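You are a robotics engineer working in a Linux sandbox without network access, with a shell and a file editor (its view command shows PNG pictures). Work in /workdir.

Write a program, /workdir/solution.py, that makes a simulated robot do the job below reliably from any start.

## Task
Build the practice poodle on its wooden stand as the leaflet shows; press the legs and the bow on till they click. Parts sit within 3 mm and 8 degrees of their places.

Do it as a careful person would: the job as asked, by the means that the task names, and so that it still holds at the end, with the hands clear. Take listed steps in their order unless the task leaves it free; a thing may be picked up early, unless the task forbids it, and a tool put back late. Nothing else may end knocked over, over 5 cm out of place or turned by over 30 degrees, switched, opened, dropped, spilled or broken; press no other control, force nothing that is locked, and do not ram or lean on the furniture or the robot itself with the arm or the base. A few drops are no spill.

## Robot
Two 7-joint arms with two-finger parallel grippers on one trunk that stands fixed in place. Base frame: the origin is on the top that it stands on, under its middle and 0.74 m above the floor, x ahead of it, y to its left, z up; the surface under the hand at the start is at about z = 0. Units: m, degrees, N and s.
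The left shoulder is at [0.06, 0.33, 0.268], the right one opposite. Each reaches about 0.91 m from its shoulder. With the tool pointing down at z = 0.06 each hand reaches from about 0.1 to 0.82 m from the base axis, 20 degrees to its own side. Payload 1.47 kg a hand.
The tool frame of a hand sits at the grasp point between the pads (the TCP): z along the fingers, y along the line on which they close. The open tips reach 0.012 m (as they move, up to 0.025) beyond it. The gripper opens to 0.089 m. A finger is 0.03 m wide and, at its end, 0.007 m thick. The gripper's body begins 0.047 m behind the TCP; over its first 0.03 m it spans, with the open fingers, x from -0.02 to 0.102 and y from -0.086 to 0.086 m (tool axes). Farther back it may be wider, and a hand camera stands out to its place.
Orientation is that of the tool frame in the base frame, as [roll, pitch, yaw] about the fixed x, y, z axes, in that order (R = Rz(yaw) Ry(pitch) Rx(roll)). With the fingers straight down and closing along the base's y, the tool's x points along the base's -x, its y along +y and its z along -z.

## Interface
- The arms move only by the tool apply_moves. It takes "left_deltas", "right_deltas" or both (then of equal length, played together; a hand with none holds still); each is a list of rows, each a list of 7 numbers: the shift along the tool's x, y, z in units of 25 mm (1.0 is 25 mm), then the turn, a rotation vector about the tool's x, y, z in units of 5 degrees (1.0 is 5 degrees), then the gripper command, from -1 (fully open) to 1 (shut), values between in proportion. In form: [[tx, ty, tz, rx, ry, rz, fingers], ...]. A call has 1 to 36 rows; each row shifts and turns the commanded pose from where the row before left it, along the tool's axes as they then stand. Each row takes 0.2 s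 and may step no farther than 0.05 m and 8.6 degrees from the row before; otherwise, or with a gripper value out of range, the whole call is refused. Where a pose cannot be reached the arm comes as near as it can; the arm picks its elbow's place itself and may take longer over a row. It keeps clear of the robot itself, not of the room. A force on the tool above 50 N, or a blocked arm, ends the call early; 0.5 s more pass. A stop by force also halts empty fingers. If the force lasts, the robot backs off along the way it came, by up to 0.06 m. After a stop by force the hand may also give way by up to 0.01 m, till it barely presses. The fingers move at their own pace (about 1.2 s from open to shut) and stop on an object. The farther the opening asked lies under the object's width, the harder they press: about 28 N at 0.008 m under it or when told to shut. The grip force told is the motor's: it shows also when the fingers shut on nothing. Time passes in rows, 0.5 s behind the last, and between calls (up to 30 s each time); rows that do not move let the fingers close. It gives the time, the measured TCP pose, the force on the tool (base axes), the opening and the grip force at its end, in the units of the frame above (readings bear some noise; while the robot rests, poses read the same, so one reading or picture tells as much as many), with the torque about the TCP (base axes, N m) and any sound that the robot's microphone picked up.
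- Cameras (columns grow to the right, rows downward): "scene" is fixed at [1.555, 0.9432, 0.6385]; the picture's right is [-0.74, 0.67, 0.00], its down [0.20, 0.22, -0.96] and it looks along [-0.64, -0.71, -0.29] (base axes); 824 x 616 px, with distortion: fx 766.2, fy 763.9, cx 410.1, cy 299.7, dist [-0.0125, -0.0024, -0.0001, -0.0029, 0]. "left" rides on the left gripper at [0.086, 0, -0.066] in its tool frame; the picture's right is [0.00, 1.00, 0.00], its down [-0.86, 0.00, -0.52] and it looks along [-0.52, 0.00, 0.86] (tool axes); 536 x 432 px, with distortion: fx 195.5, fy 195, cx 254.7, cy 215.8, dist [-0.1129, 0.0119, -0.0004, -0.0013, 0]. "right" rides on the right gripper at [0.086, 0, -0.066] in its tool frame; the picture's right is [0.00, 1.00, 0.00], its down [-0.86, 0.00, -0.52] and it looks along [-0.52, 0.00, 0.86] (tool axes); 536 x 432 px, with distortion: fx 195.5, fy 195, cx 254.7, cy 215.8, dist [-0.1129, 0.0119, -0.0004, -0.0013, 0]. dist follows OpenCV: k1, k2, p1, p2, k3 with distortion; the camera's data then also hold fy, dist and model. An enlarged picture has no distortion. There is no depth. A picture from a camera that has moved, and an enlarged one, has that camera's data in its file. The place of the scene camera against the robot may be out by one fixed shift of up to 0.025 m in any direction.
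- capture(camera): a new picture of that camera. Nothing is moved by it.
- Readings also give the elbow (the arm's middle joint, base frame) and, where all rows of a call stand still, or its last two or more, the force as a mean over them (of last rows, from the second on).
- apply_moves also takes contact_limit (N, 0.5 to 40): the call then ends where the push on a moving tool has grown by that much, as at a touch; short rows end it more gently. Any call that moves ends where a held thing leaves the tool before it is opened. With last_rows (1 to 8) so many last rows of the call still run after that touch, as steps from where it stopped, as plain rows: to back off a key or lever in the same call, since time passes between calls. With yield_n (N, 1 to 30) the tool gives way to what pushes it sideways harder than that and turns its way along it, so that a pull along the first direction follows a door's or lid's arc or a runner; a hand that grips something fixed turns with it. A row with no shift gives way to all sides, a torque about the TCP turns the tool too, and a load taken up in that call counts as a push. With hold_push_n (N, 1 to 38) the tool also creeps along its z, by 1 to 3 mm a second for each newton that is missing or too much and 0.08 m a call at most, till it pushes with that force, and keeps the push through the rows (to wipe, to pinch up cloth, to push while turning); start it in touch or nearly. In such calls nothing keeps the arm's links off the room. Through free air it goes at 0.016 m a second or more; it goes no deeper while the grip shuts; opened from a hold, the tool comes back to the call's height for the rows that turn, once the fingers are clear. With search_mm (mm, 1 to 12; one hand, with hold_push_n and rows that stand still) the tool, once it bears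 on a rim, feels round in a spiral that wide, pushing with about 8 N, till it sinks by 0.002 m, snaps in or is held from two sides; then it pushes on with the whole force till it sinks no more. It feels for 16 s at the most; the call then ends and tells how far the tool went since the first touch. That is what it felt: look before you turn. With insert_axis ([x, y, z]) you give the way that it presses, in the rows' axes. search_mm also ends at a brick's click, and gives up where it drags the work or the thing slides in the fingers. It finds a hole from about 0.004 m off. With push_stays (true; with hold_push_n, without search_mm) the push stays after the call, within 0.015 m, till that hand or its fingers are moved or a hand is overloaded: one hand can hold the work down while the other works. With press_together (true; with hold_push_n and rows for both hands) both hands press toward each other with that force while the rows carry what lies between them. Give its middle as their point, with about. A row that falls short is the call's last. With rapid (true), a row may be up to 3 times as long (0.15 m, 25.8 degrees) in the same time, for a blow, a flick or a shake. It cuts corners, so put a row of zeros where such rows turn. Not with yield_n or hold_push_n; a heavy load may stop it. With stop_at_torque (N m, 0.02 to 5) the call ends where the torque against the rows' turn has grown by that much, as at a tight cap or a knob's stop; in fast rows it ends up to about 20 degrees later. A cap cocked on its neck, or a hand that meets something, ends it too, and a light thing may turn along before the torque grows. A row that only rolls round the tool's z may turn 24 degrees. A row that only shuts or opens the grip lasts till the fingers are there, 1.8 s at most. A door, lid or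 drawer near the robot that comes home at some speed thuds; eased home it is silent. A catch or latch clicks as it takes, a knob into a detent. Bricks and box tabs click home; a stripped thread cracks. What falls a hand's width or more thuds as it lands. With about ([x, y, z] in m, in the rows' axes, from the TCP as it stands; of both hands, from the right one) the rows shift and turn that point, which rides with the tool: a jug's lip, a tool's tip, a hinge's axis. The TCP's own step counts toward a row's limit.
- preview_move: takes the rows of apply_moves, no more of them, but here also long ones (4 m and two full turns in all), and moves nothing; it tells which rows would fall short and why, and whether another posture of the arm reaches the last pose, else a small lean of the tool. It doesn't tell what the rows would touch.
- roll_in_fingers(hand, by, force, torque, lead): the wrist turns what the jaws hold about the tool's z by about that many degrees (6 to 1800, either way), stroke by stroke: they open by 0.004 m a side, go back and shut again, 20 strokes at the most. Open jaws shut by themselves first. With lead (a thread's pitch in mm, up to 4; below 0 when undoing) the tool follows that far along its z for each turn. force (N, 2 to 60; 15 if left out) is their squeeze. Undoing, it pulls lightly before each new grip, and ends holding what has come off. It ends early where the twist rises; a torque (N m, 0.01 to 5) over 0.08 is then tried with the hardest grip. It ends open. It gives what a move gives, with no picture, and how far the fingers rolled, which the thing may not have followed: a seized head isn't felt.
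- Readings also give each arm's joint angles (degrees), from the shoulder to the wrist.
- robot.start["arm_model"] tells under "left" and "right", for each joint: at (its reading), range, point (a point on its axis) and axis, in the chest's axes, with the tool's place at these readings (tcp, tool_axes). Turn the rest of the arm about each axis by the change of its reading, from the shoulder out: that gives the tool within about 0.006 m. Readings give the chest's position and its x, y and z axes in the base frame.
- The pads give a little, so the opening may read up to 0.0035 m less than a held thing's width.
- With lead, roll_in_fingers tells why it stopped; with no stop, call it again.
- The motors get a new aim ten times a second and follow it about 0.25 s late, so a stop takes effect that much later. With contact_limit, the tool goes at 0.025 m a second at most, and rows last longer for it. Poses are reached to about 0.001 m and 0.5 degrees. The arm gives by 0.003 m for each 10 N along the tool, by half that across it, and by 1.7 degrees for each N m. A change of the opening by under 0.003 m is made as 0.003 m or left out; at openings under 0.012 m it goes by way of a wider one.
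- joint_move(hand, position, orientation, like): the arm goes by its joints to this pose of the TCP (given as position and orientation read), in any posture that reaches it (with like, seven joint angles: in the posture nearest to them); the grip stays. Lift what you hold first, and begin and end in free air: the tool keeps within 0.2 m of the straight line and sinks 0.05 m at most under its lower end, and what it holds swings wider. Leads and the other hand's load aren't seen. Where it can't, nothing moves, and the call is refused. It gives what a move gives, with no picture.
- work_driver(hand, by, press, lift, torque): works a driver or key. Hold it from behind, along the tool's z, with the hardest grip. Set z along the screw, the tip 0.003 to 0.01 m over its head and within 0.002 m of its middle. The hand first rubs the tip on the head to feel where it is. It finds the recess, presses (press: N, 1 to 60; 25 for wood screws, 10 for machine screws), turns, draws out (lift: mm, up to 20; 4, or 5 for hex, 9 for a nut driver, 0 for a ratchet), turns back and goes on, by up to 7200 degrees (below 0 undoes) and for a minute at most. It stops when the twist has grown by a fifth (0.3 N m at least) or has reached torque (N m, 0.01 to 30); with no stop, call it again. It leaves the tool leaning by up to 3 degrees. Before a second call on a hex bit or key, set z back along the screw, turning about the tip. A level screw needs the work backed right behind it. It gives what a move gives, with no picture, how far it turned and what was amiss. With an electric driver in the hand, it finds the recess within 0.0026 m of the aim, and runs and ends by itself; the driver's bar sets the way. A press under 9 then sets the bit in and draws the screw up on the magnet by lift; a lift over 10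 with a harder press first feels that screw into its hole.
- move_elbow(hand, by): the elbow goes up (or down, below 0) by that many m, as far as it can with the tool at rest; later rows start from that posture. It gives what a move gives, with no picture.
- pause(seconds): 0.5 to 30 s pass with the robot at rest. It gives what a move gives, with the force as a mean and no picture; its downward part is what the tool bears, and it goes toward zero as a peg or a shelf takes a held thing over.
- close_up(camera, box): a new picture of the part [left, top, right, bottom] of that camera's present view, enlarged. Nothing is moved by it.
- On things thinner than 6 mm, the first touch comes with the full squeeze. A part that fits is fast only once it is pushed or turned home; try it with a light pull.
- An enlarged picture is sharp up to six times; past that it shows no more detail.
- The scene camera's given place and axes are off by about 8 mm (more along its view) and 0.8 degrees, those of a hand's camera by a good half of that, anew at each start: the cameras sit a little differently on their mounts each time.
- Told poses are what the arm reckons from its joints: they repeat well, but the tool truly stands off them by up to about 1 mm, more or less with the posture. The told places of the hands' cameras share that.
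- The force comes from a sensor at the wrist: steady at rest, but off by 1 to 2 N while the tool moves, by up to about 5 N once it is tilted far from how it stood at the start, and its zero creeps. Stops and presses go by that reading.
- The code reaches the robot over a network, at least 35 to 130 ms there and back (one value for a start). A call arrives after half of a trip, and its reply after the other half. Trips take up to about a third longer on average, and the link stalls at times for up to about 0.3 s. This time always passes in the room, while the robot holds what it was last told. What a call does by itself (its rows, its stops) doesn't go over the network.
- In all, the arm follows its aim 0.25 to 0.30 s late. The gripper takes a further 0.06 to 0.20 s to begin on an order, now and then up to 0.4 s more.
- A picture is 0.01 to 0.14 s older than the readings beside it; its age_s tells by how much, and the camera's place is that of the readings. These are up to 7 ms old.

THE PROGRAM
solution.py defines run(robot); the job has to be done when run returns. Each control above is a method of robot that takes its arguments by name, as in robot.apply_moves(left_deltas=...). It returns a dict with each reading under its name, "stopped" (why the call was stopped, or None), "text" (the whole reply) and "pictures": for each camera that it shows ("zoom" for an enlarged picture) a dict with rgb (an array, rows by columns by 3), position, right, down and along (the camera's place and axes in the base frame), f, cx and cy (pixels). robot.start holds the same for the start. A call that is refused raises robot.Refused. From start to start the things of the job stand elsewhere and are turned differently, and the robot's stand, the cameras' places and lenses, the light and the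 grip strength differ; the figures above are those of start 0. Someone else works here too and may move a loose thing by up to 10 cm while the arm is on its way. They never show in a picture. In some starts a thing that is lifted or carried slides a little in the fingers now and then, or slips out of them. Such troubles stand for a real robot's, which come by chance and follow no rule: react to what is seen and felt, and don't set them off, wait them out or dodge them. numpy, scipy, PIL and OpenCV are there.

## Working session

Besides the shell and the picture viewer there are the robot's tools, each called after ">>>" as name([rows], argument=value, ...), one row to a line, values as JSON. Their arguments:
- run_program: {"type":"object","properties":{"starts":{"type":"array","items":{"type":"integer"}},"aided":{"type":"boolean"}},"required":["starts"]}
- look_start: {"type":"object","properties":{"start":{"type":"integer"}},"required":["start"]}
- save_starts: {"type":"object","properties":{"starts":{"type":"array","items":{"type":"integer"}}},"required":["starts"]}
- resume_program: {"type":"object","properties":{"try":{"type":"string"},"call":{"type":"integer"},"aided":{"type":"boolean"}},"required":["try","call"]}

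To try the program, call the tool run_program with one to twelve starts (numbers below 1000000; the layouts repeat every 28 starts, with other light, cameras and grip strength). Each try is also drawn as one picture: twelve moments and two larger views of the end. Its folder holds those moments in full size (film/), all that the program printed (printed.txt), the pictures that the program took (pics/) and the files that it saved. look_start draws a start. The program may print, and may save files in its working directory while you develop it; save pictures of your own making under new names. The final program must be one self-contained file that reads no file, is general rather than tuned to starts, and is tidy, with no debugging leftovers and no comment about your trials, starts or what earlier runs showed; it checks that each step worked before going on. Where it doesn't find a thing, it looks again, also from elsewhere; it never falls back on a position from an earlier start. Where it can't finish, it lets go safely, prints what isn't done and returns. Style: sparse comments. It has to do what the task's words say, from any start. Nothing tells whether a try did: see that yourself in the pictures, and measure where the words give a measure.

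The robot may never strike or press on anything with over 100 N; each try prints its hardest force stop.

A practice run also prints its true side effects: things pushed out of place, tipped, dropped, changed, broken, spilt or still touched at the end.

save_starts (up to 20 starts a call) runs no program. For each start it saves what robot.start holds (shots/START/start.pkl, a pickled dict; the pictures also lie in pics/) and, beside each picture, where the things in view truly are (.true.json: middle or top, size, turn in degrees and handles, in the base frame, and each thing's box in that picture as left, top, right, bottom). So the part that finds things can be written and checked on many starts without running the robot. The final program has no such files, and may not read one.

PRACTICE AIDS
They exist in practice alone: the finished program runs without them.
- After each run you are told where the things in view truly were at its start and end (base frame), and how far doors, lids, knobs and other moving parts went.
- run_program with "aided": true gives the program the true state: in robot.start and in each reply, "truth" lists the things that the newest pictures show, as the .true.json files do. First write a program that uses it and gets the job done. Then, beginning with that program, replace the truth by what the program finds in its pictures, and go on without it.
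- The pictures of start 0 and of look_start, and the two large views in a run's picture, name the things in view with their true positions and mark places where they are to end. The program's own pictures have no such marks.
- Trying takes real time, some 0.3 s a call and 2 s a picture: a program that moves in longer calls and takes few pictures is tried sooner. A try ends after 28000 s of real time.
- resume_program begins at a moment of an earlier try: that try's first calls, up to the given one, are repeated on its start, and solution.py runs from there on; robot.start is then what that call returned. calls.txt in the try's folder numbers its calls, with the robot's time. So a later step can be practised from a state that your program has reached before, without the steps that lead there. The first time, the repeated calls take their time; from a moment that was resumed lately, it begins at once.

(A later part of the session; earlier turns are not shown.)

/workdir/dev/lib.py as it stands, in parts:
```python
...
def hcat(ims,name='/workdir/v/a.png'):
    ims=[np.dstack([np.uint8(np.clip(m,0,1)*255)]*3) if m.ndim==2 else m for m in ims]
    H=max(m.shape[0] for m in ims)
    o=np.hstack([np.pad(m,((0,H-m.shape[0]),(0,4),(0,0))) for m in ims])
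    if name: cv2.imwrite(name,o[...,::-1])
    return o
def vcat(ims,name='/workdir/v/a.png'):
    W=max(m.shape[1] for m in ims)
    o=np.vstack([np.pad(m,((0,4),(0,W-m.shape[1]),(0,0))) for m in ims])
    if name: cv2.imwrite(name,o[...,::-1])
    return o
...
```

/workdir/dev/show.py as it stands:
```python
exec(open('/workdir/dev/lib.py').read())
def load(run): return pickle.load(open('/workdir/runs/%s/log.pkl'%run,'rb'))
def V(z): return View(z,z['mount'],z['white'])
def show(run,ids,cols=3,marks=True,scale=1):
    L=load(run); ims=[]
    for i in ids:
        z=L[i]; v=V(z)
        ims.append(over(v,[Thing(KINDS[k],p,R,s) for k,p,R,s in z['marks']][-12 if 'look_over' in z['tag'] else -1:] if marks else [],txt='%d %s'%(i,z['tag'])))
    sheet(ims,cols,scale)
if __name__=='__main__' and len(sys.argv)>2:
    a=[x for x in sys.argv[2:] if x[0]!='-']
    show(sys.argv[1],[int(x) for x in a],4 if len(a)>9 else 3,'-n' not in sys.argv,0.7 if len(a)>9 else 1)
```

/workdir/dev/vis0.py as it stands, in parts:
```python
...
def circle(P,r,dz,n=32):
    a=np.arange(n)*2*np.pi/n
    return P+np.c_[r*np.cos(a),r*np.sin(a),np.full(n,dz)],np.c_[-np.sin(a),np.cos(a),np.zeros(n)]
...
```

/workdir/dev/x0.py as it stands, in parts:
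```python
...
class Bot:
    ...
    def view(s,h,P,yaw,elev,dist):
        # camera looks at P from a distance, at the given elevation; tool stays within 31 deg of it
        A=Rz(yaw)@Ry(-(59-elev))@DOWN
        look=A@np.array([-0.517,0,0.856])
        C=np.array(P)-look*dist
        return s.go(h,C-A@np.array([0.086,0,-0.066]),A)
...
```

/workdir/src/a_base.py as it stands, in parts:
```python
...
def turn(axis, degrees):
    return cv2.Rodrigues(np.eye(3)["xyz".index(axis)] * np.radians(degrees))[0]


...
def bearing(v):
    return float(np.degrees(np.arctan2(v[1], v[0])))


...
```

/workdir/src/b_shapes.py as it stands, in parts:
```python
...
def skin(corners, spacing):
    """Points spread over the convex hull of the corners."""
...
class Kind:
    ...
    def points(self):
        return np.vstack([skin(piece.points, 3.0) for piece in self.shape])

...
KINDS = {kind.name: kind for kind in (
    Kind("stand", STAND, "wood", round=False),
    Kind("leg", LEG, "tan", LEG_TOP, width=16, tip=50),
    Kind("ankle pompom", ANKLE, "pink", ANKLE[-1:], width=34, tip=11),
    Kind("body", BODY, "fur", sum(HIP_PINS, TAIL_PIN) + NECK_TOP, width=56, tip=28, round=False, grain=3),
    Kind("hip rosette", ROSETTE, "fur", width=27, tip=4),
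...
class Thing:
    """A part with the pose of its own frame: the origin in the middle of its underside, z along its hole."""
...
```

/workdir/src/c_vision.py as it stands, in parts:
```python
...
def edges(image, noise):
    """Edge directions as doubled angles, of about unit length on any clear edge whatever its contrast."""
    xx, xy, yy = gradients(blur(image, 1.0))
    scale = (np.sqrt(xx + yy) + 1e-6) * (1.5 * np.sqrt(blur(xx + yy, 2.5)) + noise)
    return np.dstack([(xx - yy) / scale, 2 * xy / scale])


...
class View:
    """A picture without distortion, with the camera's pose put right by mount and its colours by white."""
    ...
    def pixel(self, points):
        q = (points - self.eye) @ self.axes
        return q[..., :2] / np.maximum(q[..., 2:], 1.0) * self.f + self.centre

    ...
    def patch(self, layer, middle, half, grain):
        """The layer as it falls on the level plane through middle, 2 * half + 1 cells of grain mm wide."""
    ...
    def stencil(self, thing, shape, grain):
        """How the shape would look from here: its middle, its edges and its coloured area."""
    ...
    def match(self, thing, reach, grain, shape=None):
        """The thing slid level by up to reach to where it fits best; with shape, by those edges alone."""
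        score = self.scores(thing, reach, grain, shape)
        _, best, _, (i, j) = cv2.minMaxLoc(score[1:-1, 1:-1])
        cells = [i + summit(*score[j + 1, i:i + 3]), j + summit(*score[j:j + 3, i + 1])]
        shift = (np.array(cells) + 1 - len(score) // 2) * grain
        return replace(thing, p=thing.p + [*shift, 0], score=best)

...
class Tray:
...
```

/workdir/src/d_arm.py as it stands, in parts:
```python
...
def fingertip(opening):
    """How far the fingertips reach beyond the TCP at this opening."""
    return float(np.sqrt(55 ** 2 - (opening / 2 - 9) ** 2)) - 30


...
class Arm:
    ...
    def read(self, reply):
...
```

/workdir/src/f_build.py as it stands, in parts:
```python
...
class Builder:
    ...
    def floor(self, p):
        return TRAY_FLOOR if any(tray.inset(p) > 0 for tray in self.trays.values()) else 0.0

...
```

View /workdir/v/a.png

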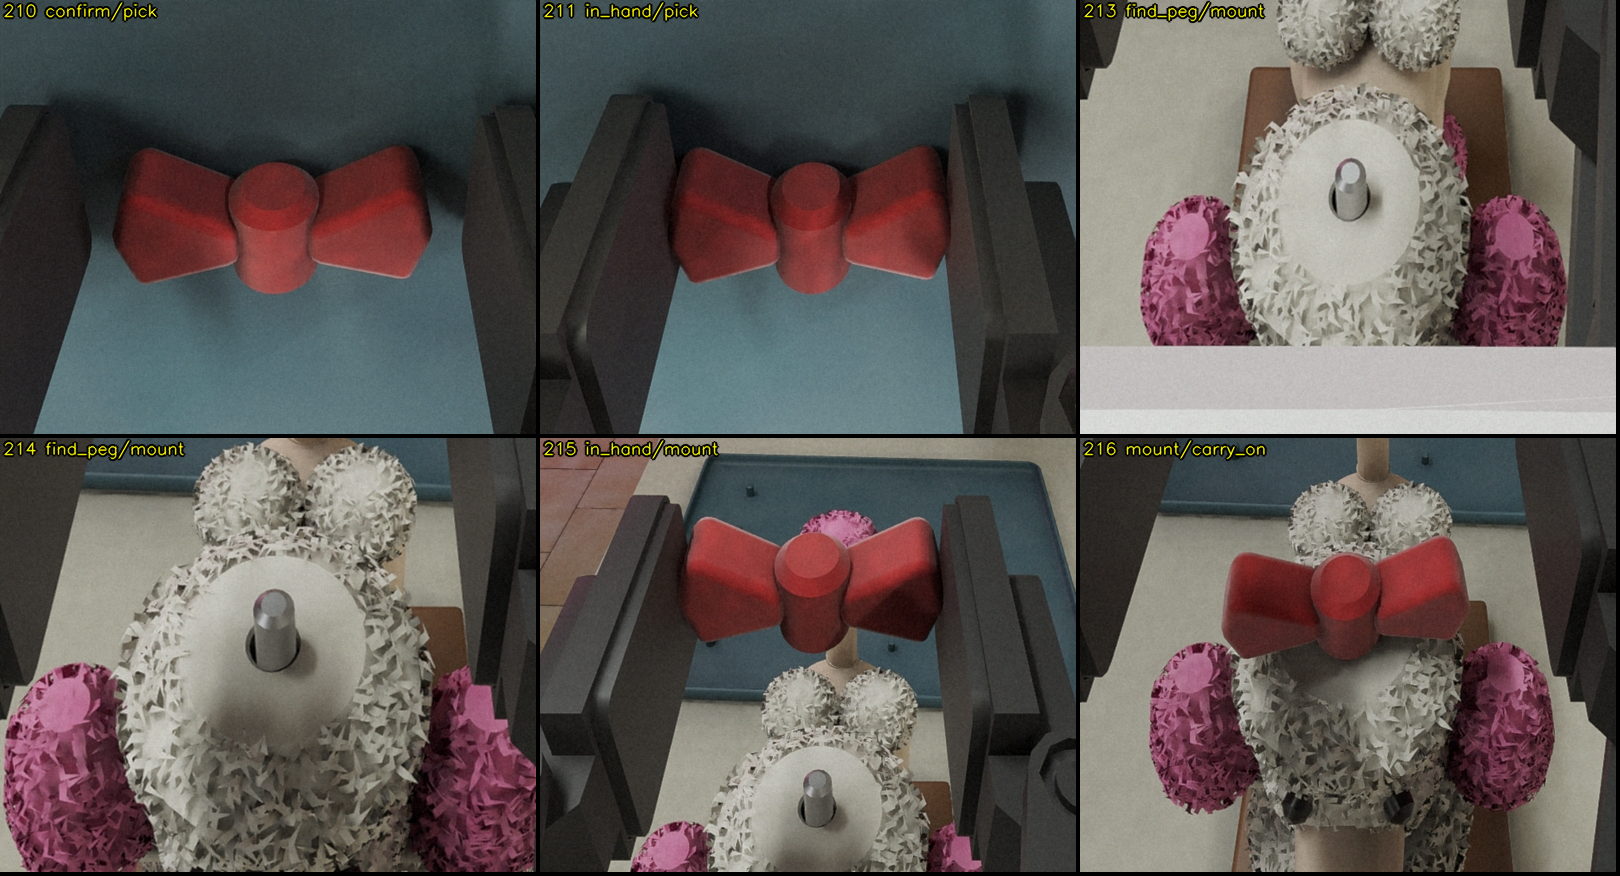

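```bash
cd /workdir && cat > dev/slides.py <<'EOF'
exec(open('/workdir/dev/show.py').read().split("if __name__")[0])
for run in sys.argv[1:]:
    L=load(run); out=[]
    ids=[i for i,z in enumerate(L) if z['tag'].startswith('in_hand')]
    for a,b in zip(ids,ids[1:]):
        if L[a]['tag']=='in_hand/pick' and L[b]['tag']=='in_hand/mount':
            k=L[a]['marks'][0][0]; r=[]
            for z in (L[a],L[b]):
                m=Thing(KINDS[k],*z['marks'][0][1:3]).middle
                T=z['truth'] if isinstance(z['truth'],list) else z['truth']['things']
                c=[t for t in T if k in t['name']]
                if c:
                    t=min(c,key=lambda t:np.linalg.norm(np.array(t['middle'])*1000-m)); r.append(z['R'].T@(np.array(t['middle'])*1000-z['p']))
            if len(r)==2 and np.abs(r[1]-r[0]).max()>1.2: out.append('%s#%d %s'%(k,b,r[1]-r[0]))
    print(run,out)
print(t)
EOF
python dev/slides.py 014_start0 014_start7 015_start{1,2,3,5,8,10,11}
```

```text
Traceback (most recent call last):
  File "/workdir/dev/slides.py", line 13, in <module>
    t=min(c,key=lambda t:np.linalg.norm(np.array(t['middle'])*1000-m)); r.append(z['R'].T@(np.array(t['middle'])*1000-z['p']))
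  File "/workdir/dev/slides.py", line 13, in <lambda>
    t=min(c,key=lambda t:np.linalg.norm(np.array(t['middle'])*1000-m)); r.append(z['R'].T@(np.array(t['middle'])*1000-z['p']))
                                                 ~^^^^^^^^^^
KeyError: 'middle'
```

```bash
cd /workdir && python - <<'EOF'
import pickle
L=pickle.load(open('runs/014_start0/log.pkl','rb'))
print(L[58]['truth'][:2])
EOF
```

```text
[{'name': 'poodle stand', 'centre': [0.544, 0.042, 0.019], 'size': [0.2, 0.12, 0.038], 'yaw': -90.0, 'tilt': 0, 'foot_top_z': [0.0, 0.038]}, {'name': 'ankle pompom', 'centre': [0.532, -0.324, 0.018], 'size': [0.034, 0.034, 0.027], 'yaw': 85.0, 'tilt': 0, 'foot_top_z': [0.004, 0.031]}]
```

```bash
cd /workdir && sed -i "s/t\['middle'\]/t['centre']/g; s/out.append('%s#%d %s'%(k,b,r\[1\]-r\[0\]))/out.append('%s#%d %s tilt %s'%(k,b,r[1]-r[0],t['tilt']))/; s/^print(t)//; s/max()>1.2:/max()+t['tilt']>1.2:/" dev/slides.py; python dev/slides.py 014_start0 014_start7 015_start{1,2,3,5,8,10,11}
```

```text
014_start0 ['ankle pompom#72 [ 0.82 -1.47  3.19] tilt 0', 'hip rosette#112 [-1.69  0.51  1.69] tilt 0', 'hip rosette#122 [-1.16  0.39 -0.1 ] tilt 1', 'tail#132 [-0.29  0.01  1.  ] tilt 1']
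014_start7 ['ankle pompom#72 [-0.1   0.36  1.3 ] tilt 0', 'tail#132 [-0.59  0.9   0.6 ] tilt 1', 'neck ruff#152 [ 0.69 -0.66  1.3 ] tilt 0', 'collar#162 [-0.4  1.3  0.7] tilt 0', 'ear#182 [ 2.02 -0.81  1.02] tilt 0']
015_start1 ['ankle pompom#62 [-0.01 -0.33  1.3 ] tilt 0', 'tail#132 [ 0.27 -0.2   0.8 ] tilt 1']
015_start2 ['ankle pompom#82 [-1.21  0.43  1.39] tilt 0', 'ankle pompom#92 [-0.17  0.59  1.5 ] tilt 0', 'hip rosette#112 [-0.84  1.22  0.11] tilt 0', 'tail#132 [-0.35 -0.32  0.5 ] tilt 1', 'ear#198 [ 1.27 -0.31  0.31] tilt 1']
015_start3 ['tail#132 [ 0.41 -0.45  0.5 ] tilt 1']
015_start5 ['ankle pompom#82 [1.43 0.52 0.2 ] tilt 0', 'tail pompom#142 [-0.26 -0.97 -0.1 ] tilt 1', 'ear#192 [0.15 0.86 0.22] tilt 1', 'topknot#202 [ 0.24  1.36 -0.9 ] tilt 0']
015_start8 ['ankle pompom#82 [-1.06 -0.85  2.3 ] tilt 0', 'tail#132 [-0.6  -0.32  1.4 ] tilt 0', 'ear#182 [ 0.68 -0.51  1.72] tilt 0', 'ear#192 [-0.09  0.48  0.84] tilt 1']
015_start10 ['ear#182 [-0.98 -0.47  0.9 ] tilt 1', 'ear#192 [-1.84  0.3  -0.21] tilt 0', 'topknot#202 [-2.17  0.29 -0.1 ] tilt 0']
015_start11 ['ankle pompom#72 [0.44 0.8  4.  ] tilt 0', 'body#102 [1.45 0.07 1.11] tilt 2', 'collar#165 [0.41 0.88 0.73] tilt 1', 'head#175 [1.49 0.81 0.28] tilt 0', 'ear#195 [-0.67  0.1   4.38] tilt 0']
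```

```bash
cd /workdir && cat > dev/track.py <<'EOF'
exec(open('/workdir/dev/show.py').read().split("if __name__")[0])
from scipy.optimize import minimize
@lru_cache(None)
def fine(kind): return np.vstack([skin(piece.points, 0.8) for piece in kind.shape])
def visible(view, points, blockers):
    cell=view.f/np.linalg.norm(points.mean(0)-view.eye)*1.2
    size=(np.array(view.rgb.shape[1::-1])/cell).astype(int)
    uv=np.floor(view.pixel(points)/cell).astype(int); d=np.linalg.norm(points-view.eye,axis=1)
    ok=((uv>=1)&(uv<size-1)).all(1); uv=np.clip(uv,0,size-1)
    near=np.full(size,1e4); np.minimum.at(near,tuple(uv.T),d)
    hand=np.zeros(size[::-1],np.uint8)
    for b in blockers: cv2.fillConvexPoly(hand,cv2.convexHull(np.int32(view.pixel(b)/cell)),1)
    return ok&(d<near[tuple(uv.T)]+2.5)&(hand.T[tuple(uv.T)]==0)
def track(za,zb):
    A,B=V(za),V(zb); k,p,R,_=za['marks'][0]; kind=KINDS[k]; w=za['width']
    P=p+fine(kind)@R.T
    blockers=[za['p']+np.array(list(product((-15,15),(s*(w/2-1.5),s*(w/2+14)),(fingertip(w)+1,-40))))@za['R'].T for s in (-1,1)]
    blockers.append(za['p']+np.array(list(product((-27,38),(-53,53),(-45,-70))))@za['R'].T)
    P=P[visible(A,P,blockers)]
    P=P[np.random.default_rng(0).permutation(len(P))[:4000]]
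    Q=(P-za['p'])@za['R']; c=Q.mean(0); eye=(A.eye-za['p'])@za['R']
    ray=(c-eye)*[1,0,1]; dist=np.linalg.norm(ray); ray/=dist; across=np.cross([0,1,0],ray)
    def moved(x,Q): return (Q-c)@turn('y',x[2]).T+c+x[0]*across+x[1]*ray
    def sampler(view,z,grain):
        s=min(dist/view.f/grain,1)
        im=edges(cv2.resize(view.tones*np.float32([1,1.5,1.5]),None,fx=s,fy=s,interpolation=cv2.INTER_AREA),0.012)
        return lambda q: cv2.remap(im,np.float32((view.pixel(z['p']+q@z['R'].T)+.5)*s-.5)[None],None,cv2.INTER_LINEAR).ravel()
    x=None
    for grain in (0.6,0.25):
        ref=sampler(A,za,grain)(Q); ref/=np.linalg.norm(ref); sb=sampler(B,zb,grain)
        def cost(x):
            s=sb(moved(x,Q)); return -ref@s/(np.linalg.norm(s)+1e-6)+2e-4*(x[1]**2+x[2]**2)
        if x is None:
            x=min(([d*across[2]+e*across[0],d*ray[2]+e*ray[0],t] for d in np.arange(-8,12,.7) for e in (-4,0,4) for t in (-4,0,4)),key=cost)
        r=minimize(cost,x,method='Nelder-Mead',options=dict(initial_simplex=x+np.vstack([np.zeros(3),np.diag([.3,1.5,2])]),xatol=.05,fatol=1e-3)); x=r.x
    o=(p-za['p'])@za['R']; g=np.array([0,0,10.])
    return k,moved(x,o)-o,moved(x,g)-g,x[2],-r.fun,-cost([0,0,0]),A.pixel(P),B.pixel(zb['p']+moved(x,Q)@zb['R'].T)
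if __name__=='__main__':
  for run in sys.argv[1:]:
    L=load(run); out=[]; t=time.time()
    ids=[i for i,z in enumerate(L) if z['tag'].startswith('in_hand')]
    for a,b in zip(ids,ids[1:]):
        if L[a]['tag']=='in_hand/pick' and L[b]['tag']=='in_hand/mount':
            k,d,g,th,s,s0,_,_=track(L[a],L[b]); out.append('%s#%d %.1f,%.1f %.1f° s%.2f'%(k[:5],b,d[0],d[2],th,s))
    print(run,' | '.join(out),round(time.time()-t))
EOF
python dev/track.py 014_start0 014_start7 015_start{3,8,10,11}
```

```text
014_start0 leg#22 0.9,0.1 -0.0° s0.69 | leg#32 0.2,0.2 0.1° s0.74 | leg#42 1.0,-0.6 -1.1° s0.61 | leg#52 -0.0,0.6 0.0° s0.70 | ankle#62 -0.9,0.9 -0.2° s0.53 | ankle#72 -0.0,2.7 -0.2° s0.34 | ankle#82 -0.8,0.9 -0.1° s0.53 | ankle#92 -1.1,0.4 -0.3° s0.54 | body#102 -0.1,0.1 -0.1° s0.49 | hip r#112 -3.6,3.6 -4.0° s0.18 | hip r#122 -1.9,0.9 -1.4° s0.41 | tail#132 -1.0,2.4 1.4° s0.73 | tail #142 -0.2,-0.1 -0.1° s0.69 | neck #152 0.3,-0.2 0.1° s0.63 | colla#162 -0.3,0.2 -0.3° s0.65 | head#172 1.2,0.8 2.6° s0.25 | ear#182 -0.3,-0.3 -0.1° s0.47 | ear#192 -0.0,0.2 0.2° s0.69 | topkn#202 0.1,0.0 0.2° s0.56 3
014_start7 leg#22 0.5,0.1 0.4° s0.64 | leg#32 -0.4,-0.2 0.1° s0.67 | leg#42 0.3,-0.4 -0.1° s0.70 | leg#52 0.7,-0.7 -0.4° s0.64 | ankle#62 -0.4,0.4 -0.1° s0.71 | ankle#72 -0.0,0.6 0.1° s0.55 | ankle#82 -0.8,0.7 -0.1° s0.49 | ankle#92 -0.3,0.2 -0.0° s0.54 | body#102 -0.0,0.0 0.1° s0.51 | hip r#112 -0.1,-0.0 0.6° s0.41 | hip r#122 -0.5,0.7 -0.1° s0.58 | tail#132 -0.6,0.6 0.4° s0.75 | tail #142 -0.1,-0.4 -0.1° s0.67 | neck #152 -0.6,0.6 -0.3° s0.39 | colla#162 -0.2,0.0 0.3° s0.62 | head#172 -1.0,1.5 0.4° s0.64 | ear#182 0.7,-0.2 -0.0° s0.34 | ear#192 -0.2,-0.1 0.0° s0.79 | topkn#202 0.2,-0.2 0.5° s0.45 | bow#212 -0.2,0.1 0.2° s0.80 2
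015_start3 leg#22 0.5,0.1 -0.0° s0.73 | leg#32 0.5,0.0 0.2° s0.74 | leg#42 0.5,-0.7 -0.3° s0.66 | leg#52 0.5,-0.3 -0.1° s0.71 | ankle#62 -0.2,-0.2 -0.1° s0.58 | ankle#72 -1.1,0.9 -0.9° s0.48 | ankle#82 -0.4,1.1 -0.3° s0.70 | ankle#92 0.4,-0.1 -0.1° s0.45 | body#102 0.5,0.0 0.2° s0.47 | hip r#112 1.0,-1.0 0.4° s0.31 | hip r#122 -0.1,0.7 0.3° s0.59 | tail#132 -0.2,1.1 0.9° s0.75 | tail #142 -0.3,-0.1 -0.1° s0.74 | neck #152 0.2,0.3 0.1° s0.53 | colla#162 -0.3,0.2 -0.1° s0.66 | head#172 1.6,-1.5 1.1° s0.26 | ear#182 0.3,-0.1 0.0° s0.71 | ear#192 -0.4,0.4 0.2° s0.59 2
015_start8 leg#22 0.6,-0.3 0.3° s0.70 | leg#32 0.5,-0.2 0.1° s0.70 | leg#42 -0.1,-0.6 0.1° s0.72 | leg#52 0.6,-0.5 0.2° s0.70 | ankle#62 -0.1,-0.3 -0.0° s0.69 | ankle#72 -0.6,-0.4 -0.3° s0.60 | ankle#82 -0.7,2.0 -1.1° s0.27 | ankle#92 -0.2,0.6 -0.0° s0.67 | body#102 -0.6,0.2 -0.2° s0.52 | hip r#112 -0.1,0.2 0.2° s0.44 | hip r#122 -1.4,1.3 -0.8° s0.36 | tail#132 -1.8,2.5 0.9° s0.71 | tail #142 -0.1,-0.1 -0.1° s0.73 | neck #152 1.0,-0.6 0.7° s0.55 | colla#162 0.3,0.3 -0.1° s0.71 | head#172 -1.3,3.1 1.6° s0.62 | ear#182 0.5,1.4 0.3° s0.49 | ear#192 -0.4,1.1 -1.6° s0.56 | topkn#202 -1.8,1.6 -1.0° s0.36 2
015_start10 leg#22 1.1,-0.6 0.1° s0.67 | leg#32 0.5,-0.1 0.3° s0.69 | leg#42 0.5,-0.0 0.2° s0.66 | leg#52 0.7,-0.6 0.2° s0.63 | ankle#62 -0.3,0.5 -0.2° s0.70 | ankle#72 -0.6,0.4 -0.4° s0.65 | ankle#82 -0.6,-0.2 0.1° s0.49 | ankle#92 -0.4,0.1 -0.2° s0.60 | body#102 0.2,0.2 -0.0° s0.48 | hip r#112 0.2,0.0 0.3° s0.37 | hip r#122 -0.3,0.4 -0.0° s0.60 | tail#132 0.2,0.3 0.4° s0.75 | tail #142 -0.5,0.0 -0.2° s0.74 | neck #152 0.2,-0.2 0.5° s0.49 | colla#162 -0.8,1.2 -0.7° s0.63 | head#172 -0.8,2.5 1.4° s0.65 | ear#182 0.3,1.4 0.3° s0.70 | ear#192 -0.5,0.3 -0.0° s0.80 | topkn#202 -1.0,0.4 -0.2° s0.50 2
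015_start11 leg#22 -0.2,-0.4 0.1° s0.78 | leg#32 -0.3,-0.1 0.0° s0.74 | leg#42 0.4,-0.3 0.3° s0.64 | leg#52 -0.2,-0.1 -0.3° s0.72 | ankle#62 -0.1,0.4 -0.0° s0.47 | ankle#72 -0.7,3.9 -0.5° s0.67 | ankle#82 -0.7,0.7 -0.3° s0.49 | ankle#92 -0.6,0.7 0.1° s0.49 | body#102 -1.4,1.1 -2.3° s0.47 | hip r#112 -3.3,4.7 1.6° s0.16 | hip r#122 0.2,-0.2 0.0° s0.43 | tail#132 -0.2,0.3 0.0° s0.76 | tail #142 -0.2,0.2 -0.2° s0.69 | neck #155 0.9,-0.4 0.1° s0.24 | colla#165 0.1,0.6 -0.2° s0.64 | head#175 -1.6,7.8 2.8° s0.23 | ear#185 -0.6,0.7 0.6° s0.52 | ear#195 -3.9,9.6 4.7° s0.36 | topkn#205 -1.3,0.7 -0.4° s0.49 | bow#215 2.8,3.6 2.5° s0.68 2
```

```bash
cd /workdir && cat > /tmp/t.py <<'EOF'
exec(open('/workdir/dev/track.py').read().split("\nif __name__=='__main__':")[0])
from collections import defaultdict
D=defaultdict(list)
for run in ['014_start0','014_start7']+['015_start%d'%s for s in (1,2,3,5,8,10,11)]:
    L=load(run); out=[]
    ids=[i for i,z in enumerate(L) if z['tag'].startswith('in_hand')]
    for a,b in zip(ids,ids[1:]):
        if L[a]['tag']=='in_hand/pick' and L[b]['tag']=='in_hand/mount':
            k,d,g,th,s,s0,ua,ub=track(L[a],L[b]); r=[]
            for z in (L[a],L[b]):
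                t=Thing(KINDS[k],*z['marks'][0][1:3]); m=V(z).match(t,12,0.9); r.append((z['R'].T@(m.p-t.p),m.score))
            z=L[a]; t=Thing(KINDS[k],*z['marks'][0][1:3]); ray=z['R'].T@(t.middle-V(z).eye); dm=(d+g)/2
            e=dm[0]-dm[2]*ray[0]/ray[2]
            D[k].append((r[0][0][0],r[1][0][0],e,r[0][1],r[1][1],r[1][0][1]))
            if abs(e)>0.9 or abs(r[1][0][0]-r[0][0][0])>1.5: out.append('%s#%d trk %.1f th %.1f mod %.1f->%.1f'%(k[:5],b,e,th,r[0][0][0],r[1][0][0]))
    print(run,' | '.join(out))
for k,v in D.items():
    v=np.array(v); print(k,'A %.1f±%.1f'%(v[:,0].mean(),v[:,0].std()),'B-trk %.1f±%.1f'%((v[:,1]-v[:,2]).mean(),(v[:,1]-v[:,2]).std()),'B-A-trk %.1f±%.1f'%((v[:,1]-v[:,0]-v[:,2]).mean(),(v[:,1]-v[:,0]-v[:,2]).std()),'min scores',v[:,3:5].min(0),'y %.1f'%v[:,5].std())
EOF
python /tmp/t.py
```

```text
014_start0 leg#22 trk 1.0 th -0.0 mod -0.3->0.7 | leg#42 trk 1.0 th -1.1 mod -0.8->0.6 | leg#52 trk 0.5 th 0.0 mod -1.4->0.2 | ankle#72 trk 2.8 th -0.2 mod 1.0->4.1 | hip r#112 trk 0.9 th -4.0 mod -0.6->1.4 | tail#132 trk 0.9 th 1.4 mod -0.5->0.1
014_start7 
015_start1 leg#32 trk 1.0 th 0.3 mod 0.2->0.7
015_start2 leg#32 trk 1.1 th 0.2 mod -0.9->0.3 | tail #142 trk 1.1 th -0.0 mod -1.0->-0.2 | head#172 trk -0.6 th -1.4 mod -0.8->1.0
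015_start3 
015_start5 leg#22 trk 1.0 th 0.3 mod 0.1->0.9 | head#172 trk -2.6 th -2.3 mod -0.1->0.7 | topkn#202 trk -1.2 th -1.8 mod -0.3->-0.7
015_start8 ankle#82 trk 1.5 th -1.1 mod -1.1->0.6 | ear#182 trk 2.1 th 0.3 mod -0.0->1.8 | ear#192 trk 1.2 th -1.6 mod -1.1->1.3
015_start10 ear#182 trk 1.6 th 0.3 mod 2.2->3.6
015_start11 leg#22 trk -0.6 th 0.1 mod -0.3->-9.9 | leg#32 trk -0.4 th 0.0 mod -0.4->-8.5 | leg#42 trk -0.1 th 0.3 mod -0.9->-9.1 | leg#52 trk -0.1 th -0.3 mod -1.1->-9.5 | ankle#72 trk 3.3 th -0.5 mod -1.2->2.8 | body#102 trk 0.9 th -2.3 mod -2.4->1.6 | hip r#112 trk 1.2 th 1.6 mod -2.3->-1.3 | colla#165 trk 0.7 th -0.2 mod -0.8->0.7 | head#175 trk 4.0 th 2.8 mod -0.3->1.2 | ear#195 trk 6.6 th 4.7 mod -0.4->1.6 | bow#215 trk 6.3 th 2.5 mod 0.1->0.0
leg A -0.3±0.5 B-trk -1.5±2.7 B-A-trk -1.2±2.5 min scores [0.42 0.36] y 0.6
ankle pompom A -0.0±0.9 B-trk -0.0±0.8 B-A-trk 0.0±0.3 min scores [0.43 0.38] y 2.2
body A 0.1±1.0 B-trk 0.5±0.7 B-A-trk 0.4±1.0 min scores [0.2  0.18] y 0.4
hip rosette A -0.3±0.8 B-trk 0.0±0.9 B-A-trk 0.3±0.4 min scores [0.43 0.29] y 0.4
tail A -0.3±0.7 B-trk -0.5±0.4 B-A-trk -0.2±0.4 min scores [0.58 0.44] y 0.3
tail pompom A -0.9±0.7 B-trk -0.9±0.7 B-A-trk 0.0±0.2 min scores [0.59 0.57] y 1.0
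neck ruff A 0.8±0.6 B-trk 0.4±0.9 B-A-trk -0.4±0.4 min scores [0.38 0.29] y 1.7
collar A 0.0±0.6 B-trk 0.2±0.5 B-A-trk 0.1±0.3 min scores [0.55 0.56] y 0.4
head A -0.3±0.4 B-trk 0.1±1.8 B-A-trk 0.4±1.8 min scores [0.28 0.19] y 0.9
ear A 0.6±0.9 B-trk 0.1±1.7 B-A-trk -0.5±1.2 min scores [0.61 0.49] y 1.4
topknot A 0.2±0.6 B-trk 0.5±0.3 B-A-trk 0.3±0.5 min scores [0.38 0.27] y 0.4
bow A 0.6±0.5 B-trk -3.1±3.2 B-A-trk -3.7±2.8 min scores [0.63 0.59] y 0.2
```

```bash
cd /workdir && ls runs/015_start11/film | tail -4; grep -E "cal |STEP|stand" runs/015_start10/log.txt | cut -c1-80 | head -22 | tr '\n' ';' | sed 's/  */ /g'; python - <<'EOF'
exec(open('/workdir/dev/show.py').read())
L=load('015_start3'); z=L[194]; v=V(z)
t=Thing(KINDS['topknot'],np.array([546.1,523.5,0]))
m,h,lines,area=v.stencil(t,t.kind.shape,1.25)
up=lambda a: cv2.resize(a,None,fx=4,fy=4,interpolation=cv2.INTER_NEAREST)
e=edges(v.patch('tones',m,h+10,1.25)*np.float32([1,1.5,1.5]),0.012)
row1=hcat([up(np.exp(v.patch('tones',m,h+10,1.25)[...,0])*.8),up(v.patch('fur',m,h+10,1.25)),up(np.linalg.norm(e,axis=2)),up(np.linalg.norm(lines,axis=2)),up(area)],None)
ims=[]
for run in ('015_start3','015_start8','015_start11'):
    z=load(run)[0]; ims.append(z['rgb'])
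vcat([row1,hcat(ims,None)])
EOF
```

```text
08_350s.png
09_441s.png
10_604s.png
11_686s.png
[4 8] seen 0 | stand [478.5 99.7 0. ] 91.3 s0.82;[6 9] seen 1 | stand [478.7 99.3 0. ] 91.5 s0.65;[8 12] seen 2 | stand [475.3 95.5 0. ] 91.4 s0.60;[10 15] seen 3 | stand [477.2 100.3 0. ] 91.6 s0.62;[12 18] seen 4 | stand [472.5 99.8 0. ] 91.6 s0.57;[14 21] seen 5 | stand [493.9 77.8 0. ] 89.6 s0.18;[14 21] cal left 17 1.19 33.79 [ 0.8 0.8 5.1 0.1 0.5 0. 453.6 145.2 ;[19 26] seen 7 | stand [473.9 104.4 0. ] 92.7 s0.16;[19 26] seen 7 | stand [563.9 60.3 0. ] 93.7 s0.77;[21 29] seen 8 | stand [564.6 69.3 0. ] 93.8 s0.69;[23 33] seen 9 | stand [555.5 61.9 0. ] 93.9 s0.56;[25 36] seen 10 | stand [563.3 69.1 0. ] 93.6 s0.54;[27 39] seen 11 | stand [553.2 74.4 0. ] 93.5 s0.54;[29 41] seen 12 | stand [558.5 75.9 0. ] 94.0 s0.66;[29 41] cal right 20 0.09 0.22 [ -1. 5.1 6.7 0.2 -0.6 -0.4 533.6 114.5 ;[32 48] STEP 0 leg;[44 64] seen 19 | stand [555.8 68.5 0. ] 93.9 s0.86;[45 64] seen 20 peg | stand [556.5 67.9 0. ] 93.9 s0.76;[47 67] seen 21 peg | stand [556.7 67.9 0. ] 93.9 s0.53;[58 83] STEP 1 leg;[70 99] seen 29 | stand [556. 68.2 0. ] 93.9 s0.65;[71 99] seen 30 peg | stand [556.8 67.9 0. ] 93.9 s0.74;
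```

View /workdir/v/a.png

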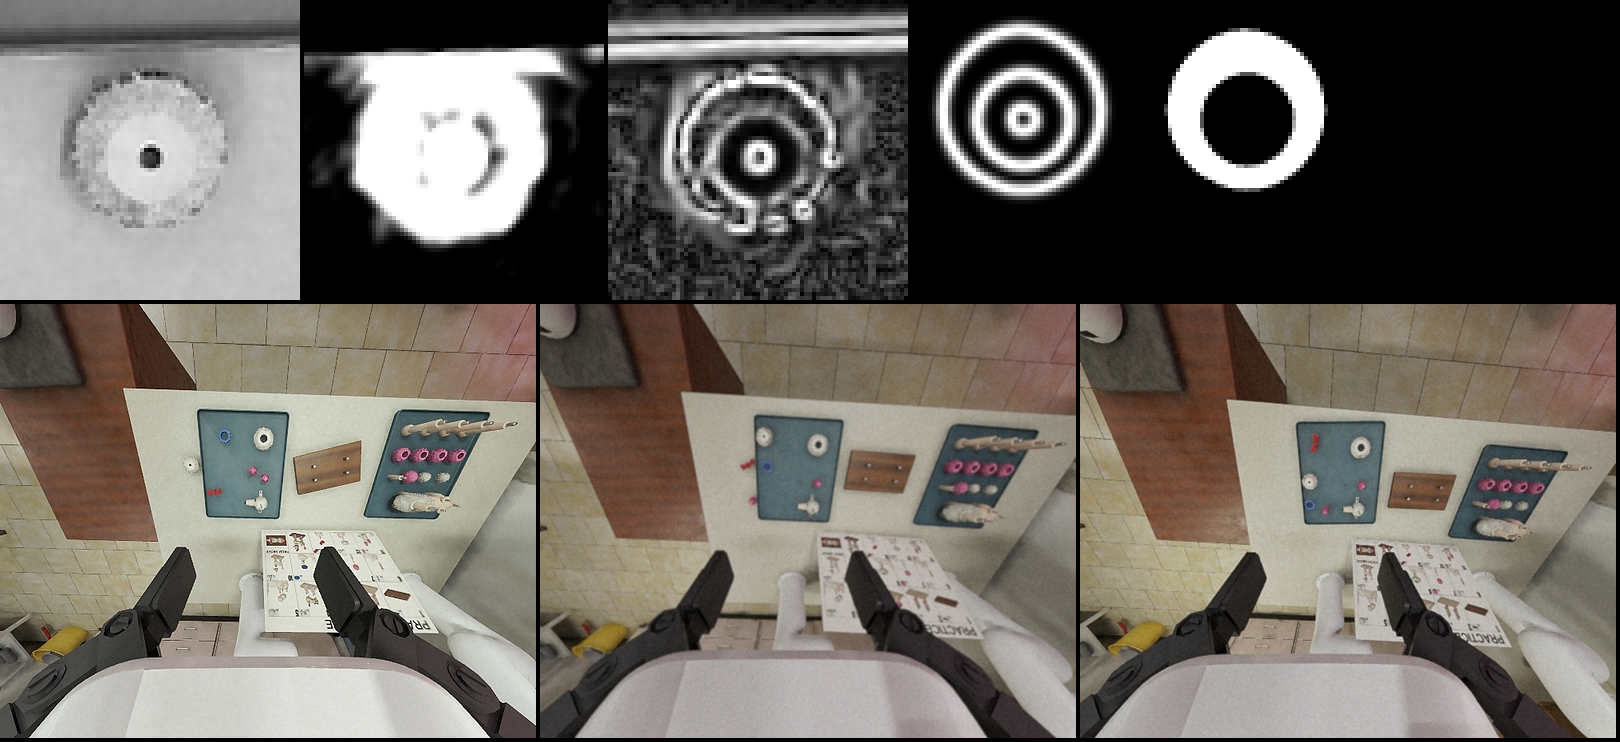

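```bash
cd /workdir && python - <<'EOF'
exec(open('/workdir/dev/show.py').read())
def back(v,uv,z):
    d=v.axes@np.r_[(np.array(uv)-v.centre)/v.f,1]; return v.eye+d*(z-v.eye[2])/d[2]
for run,bl,br,tl,tr in (('015_start3',(262,227),(375,227),(265,328),(438,329)),('015_start8',(277,229),(385,233),(286,327),(444,336)),('015_start11',(272,237),(382,240),(276,336),(433,343))):
    L=load(run); z=L[0]; v=View(z,L[6]['mount'],L[6]['white']); S=pickle.load(open('runs/%s/snap0.pkl'%run,'rb'))
    a,b=S['trays']['left'],S['trays']['right']; mid=(a['centre']+b['centre'])/2; ax=turn('z',bearing(a['centre']-b['centre'])-90)
    print(run,a['half'],b['half'],np.linalg.norm(a['centre']-b['centre']),[((back(v,uv,zz)-mid)@ax).round() for uv,zz in ((bl,5),(br,5),(tl,250),(tr,250))],((S['stand'][1]-mid)@ax).round())
L=load('015_start2'); S=pickle.load(open('runs/015_start2/snap0.pkl','rb')); T=Tray(**S['trays']['left']); ims=[]
ids=[i for i,z in enumerate(L) if z['marks'] and z['marks'][0][0]=='bow' and 'look_over' not in z['tag']]
for i in (185,ids[0],ids[2]):
    v=V(L[i]); im=v.rgb.copy(); e=np.linspace(-1,1,100); o=np.array([*product(e,(-1,1)),*product((-1,1),e)])
    for ins,zz,c in ((0,14,(255,0,0)),(8,14,(0,255,0)),(8,4,(255,255,0))):
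        for u in v.pixel(T.centre+np.c_[o*(T.half-ins),np.full(400,zz)]@T.axes.T):
            if abs(u).max()<2000: cv2.circle(im,tuple(int(x) for x in u),1,c,-1)
    ims.append(im)
hcat(ims)
EOF
```

```text
015_start3 [160.84 130.71] [160.71 130.41] 561.894097149868 [array([-214.,  216.,    5.]), array([-215., -209.,    5.]), array([-387.,  219.,  250.]), array([-393., -235.,  250.])] [ 6. 15.  0.]
015_start8 [160.53 130.22] [160.43 130.2 ] 577.5549312188657 [array([-208.,  199.,    5.]), array([-208., -217.,    5.]), array([-375.,  196.,  250.]), array([-393., -239.,  250.])] [19. 21.  0.]
015_start11 [160.64 130.47] [159.71 130.67] 563.5100004414587 [array([-227.,  202.,    5.]), array([-188., -231.,    5.]), array([-397.,  194.,  250.]), array([-377., -257.,  250.])] [-11.   6.   0.]
```

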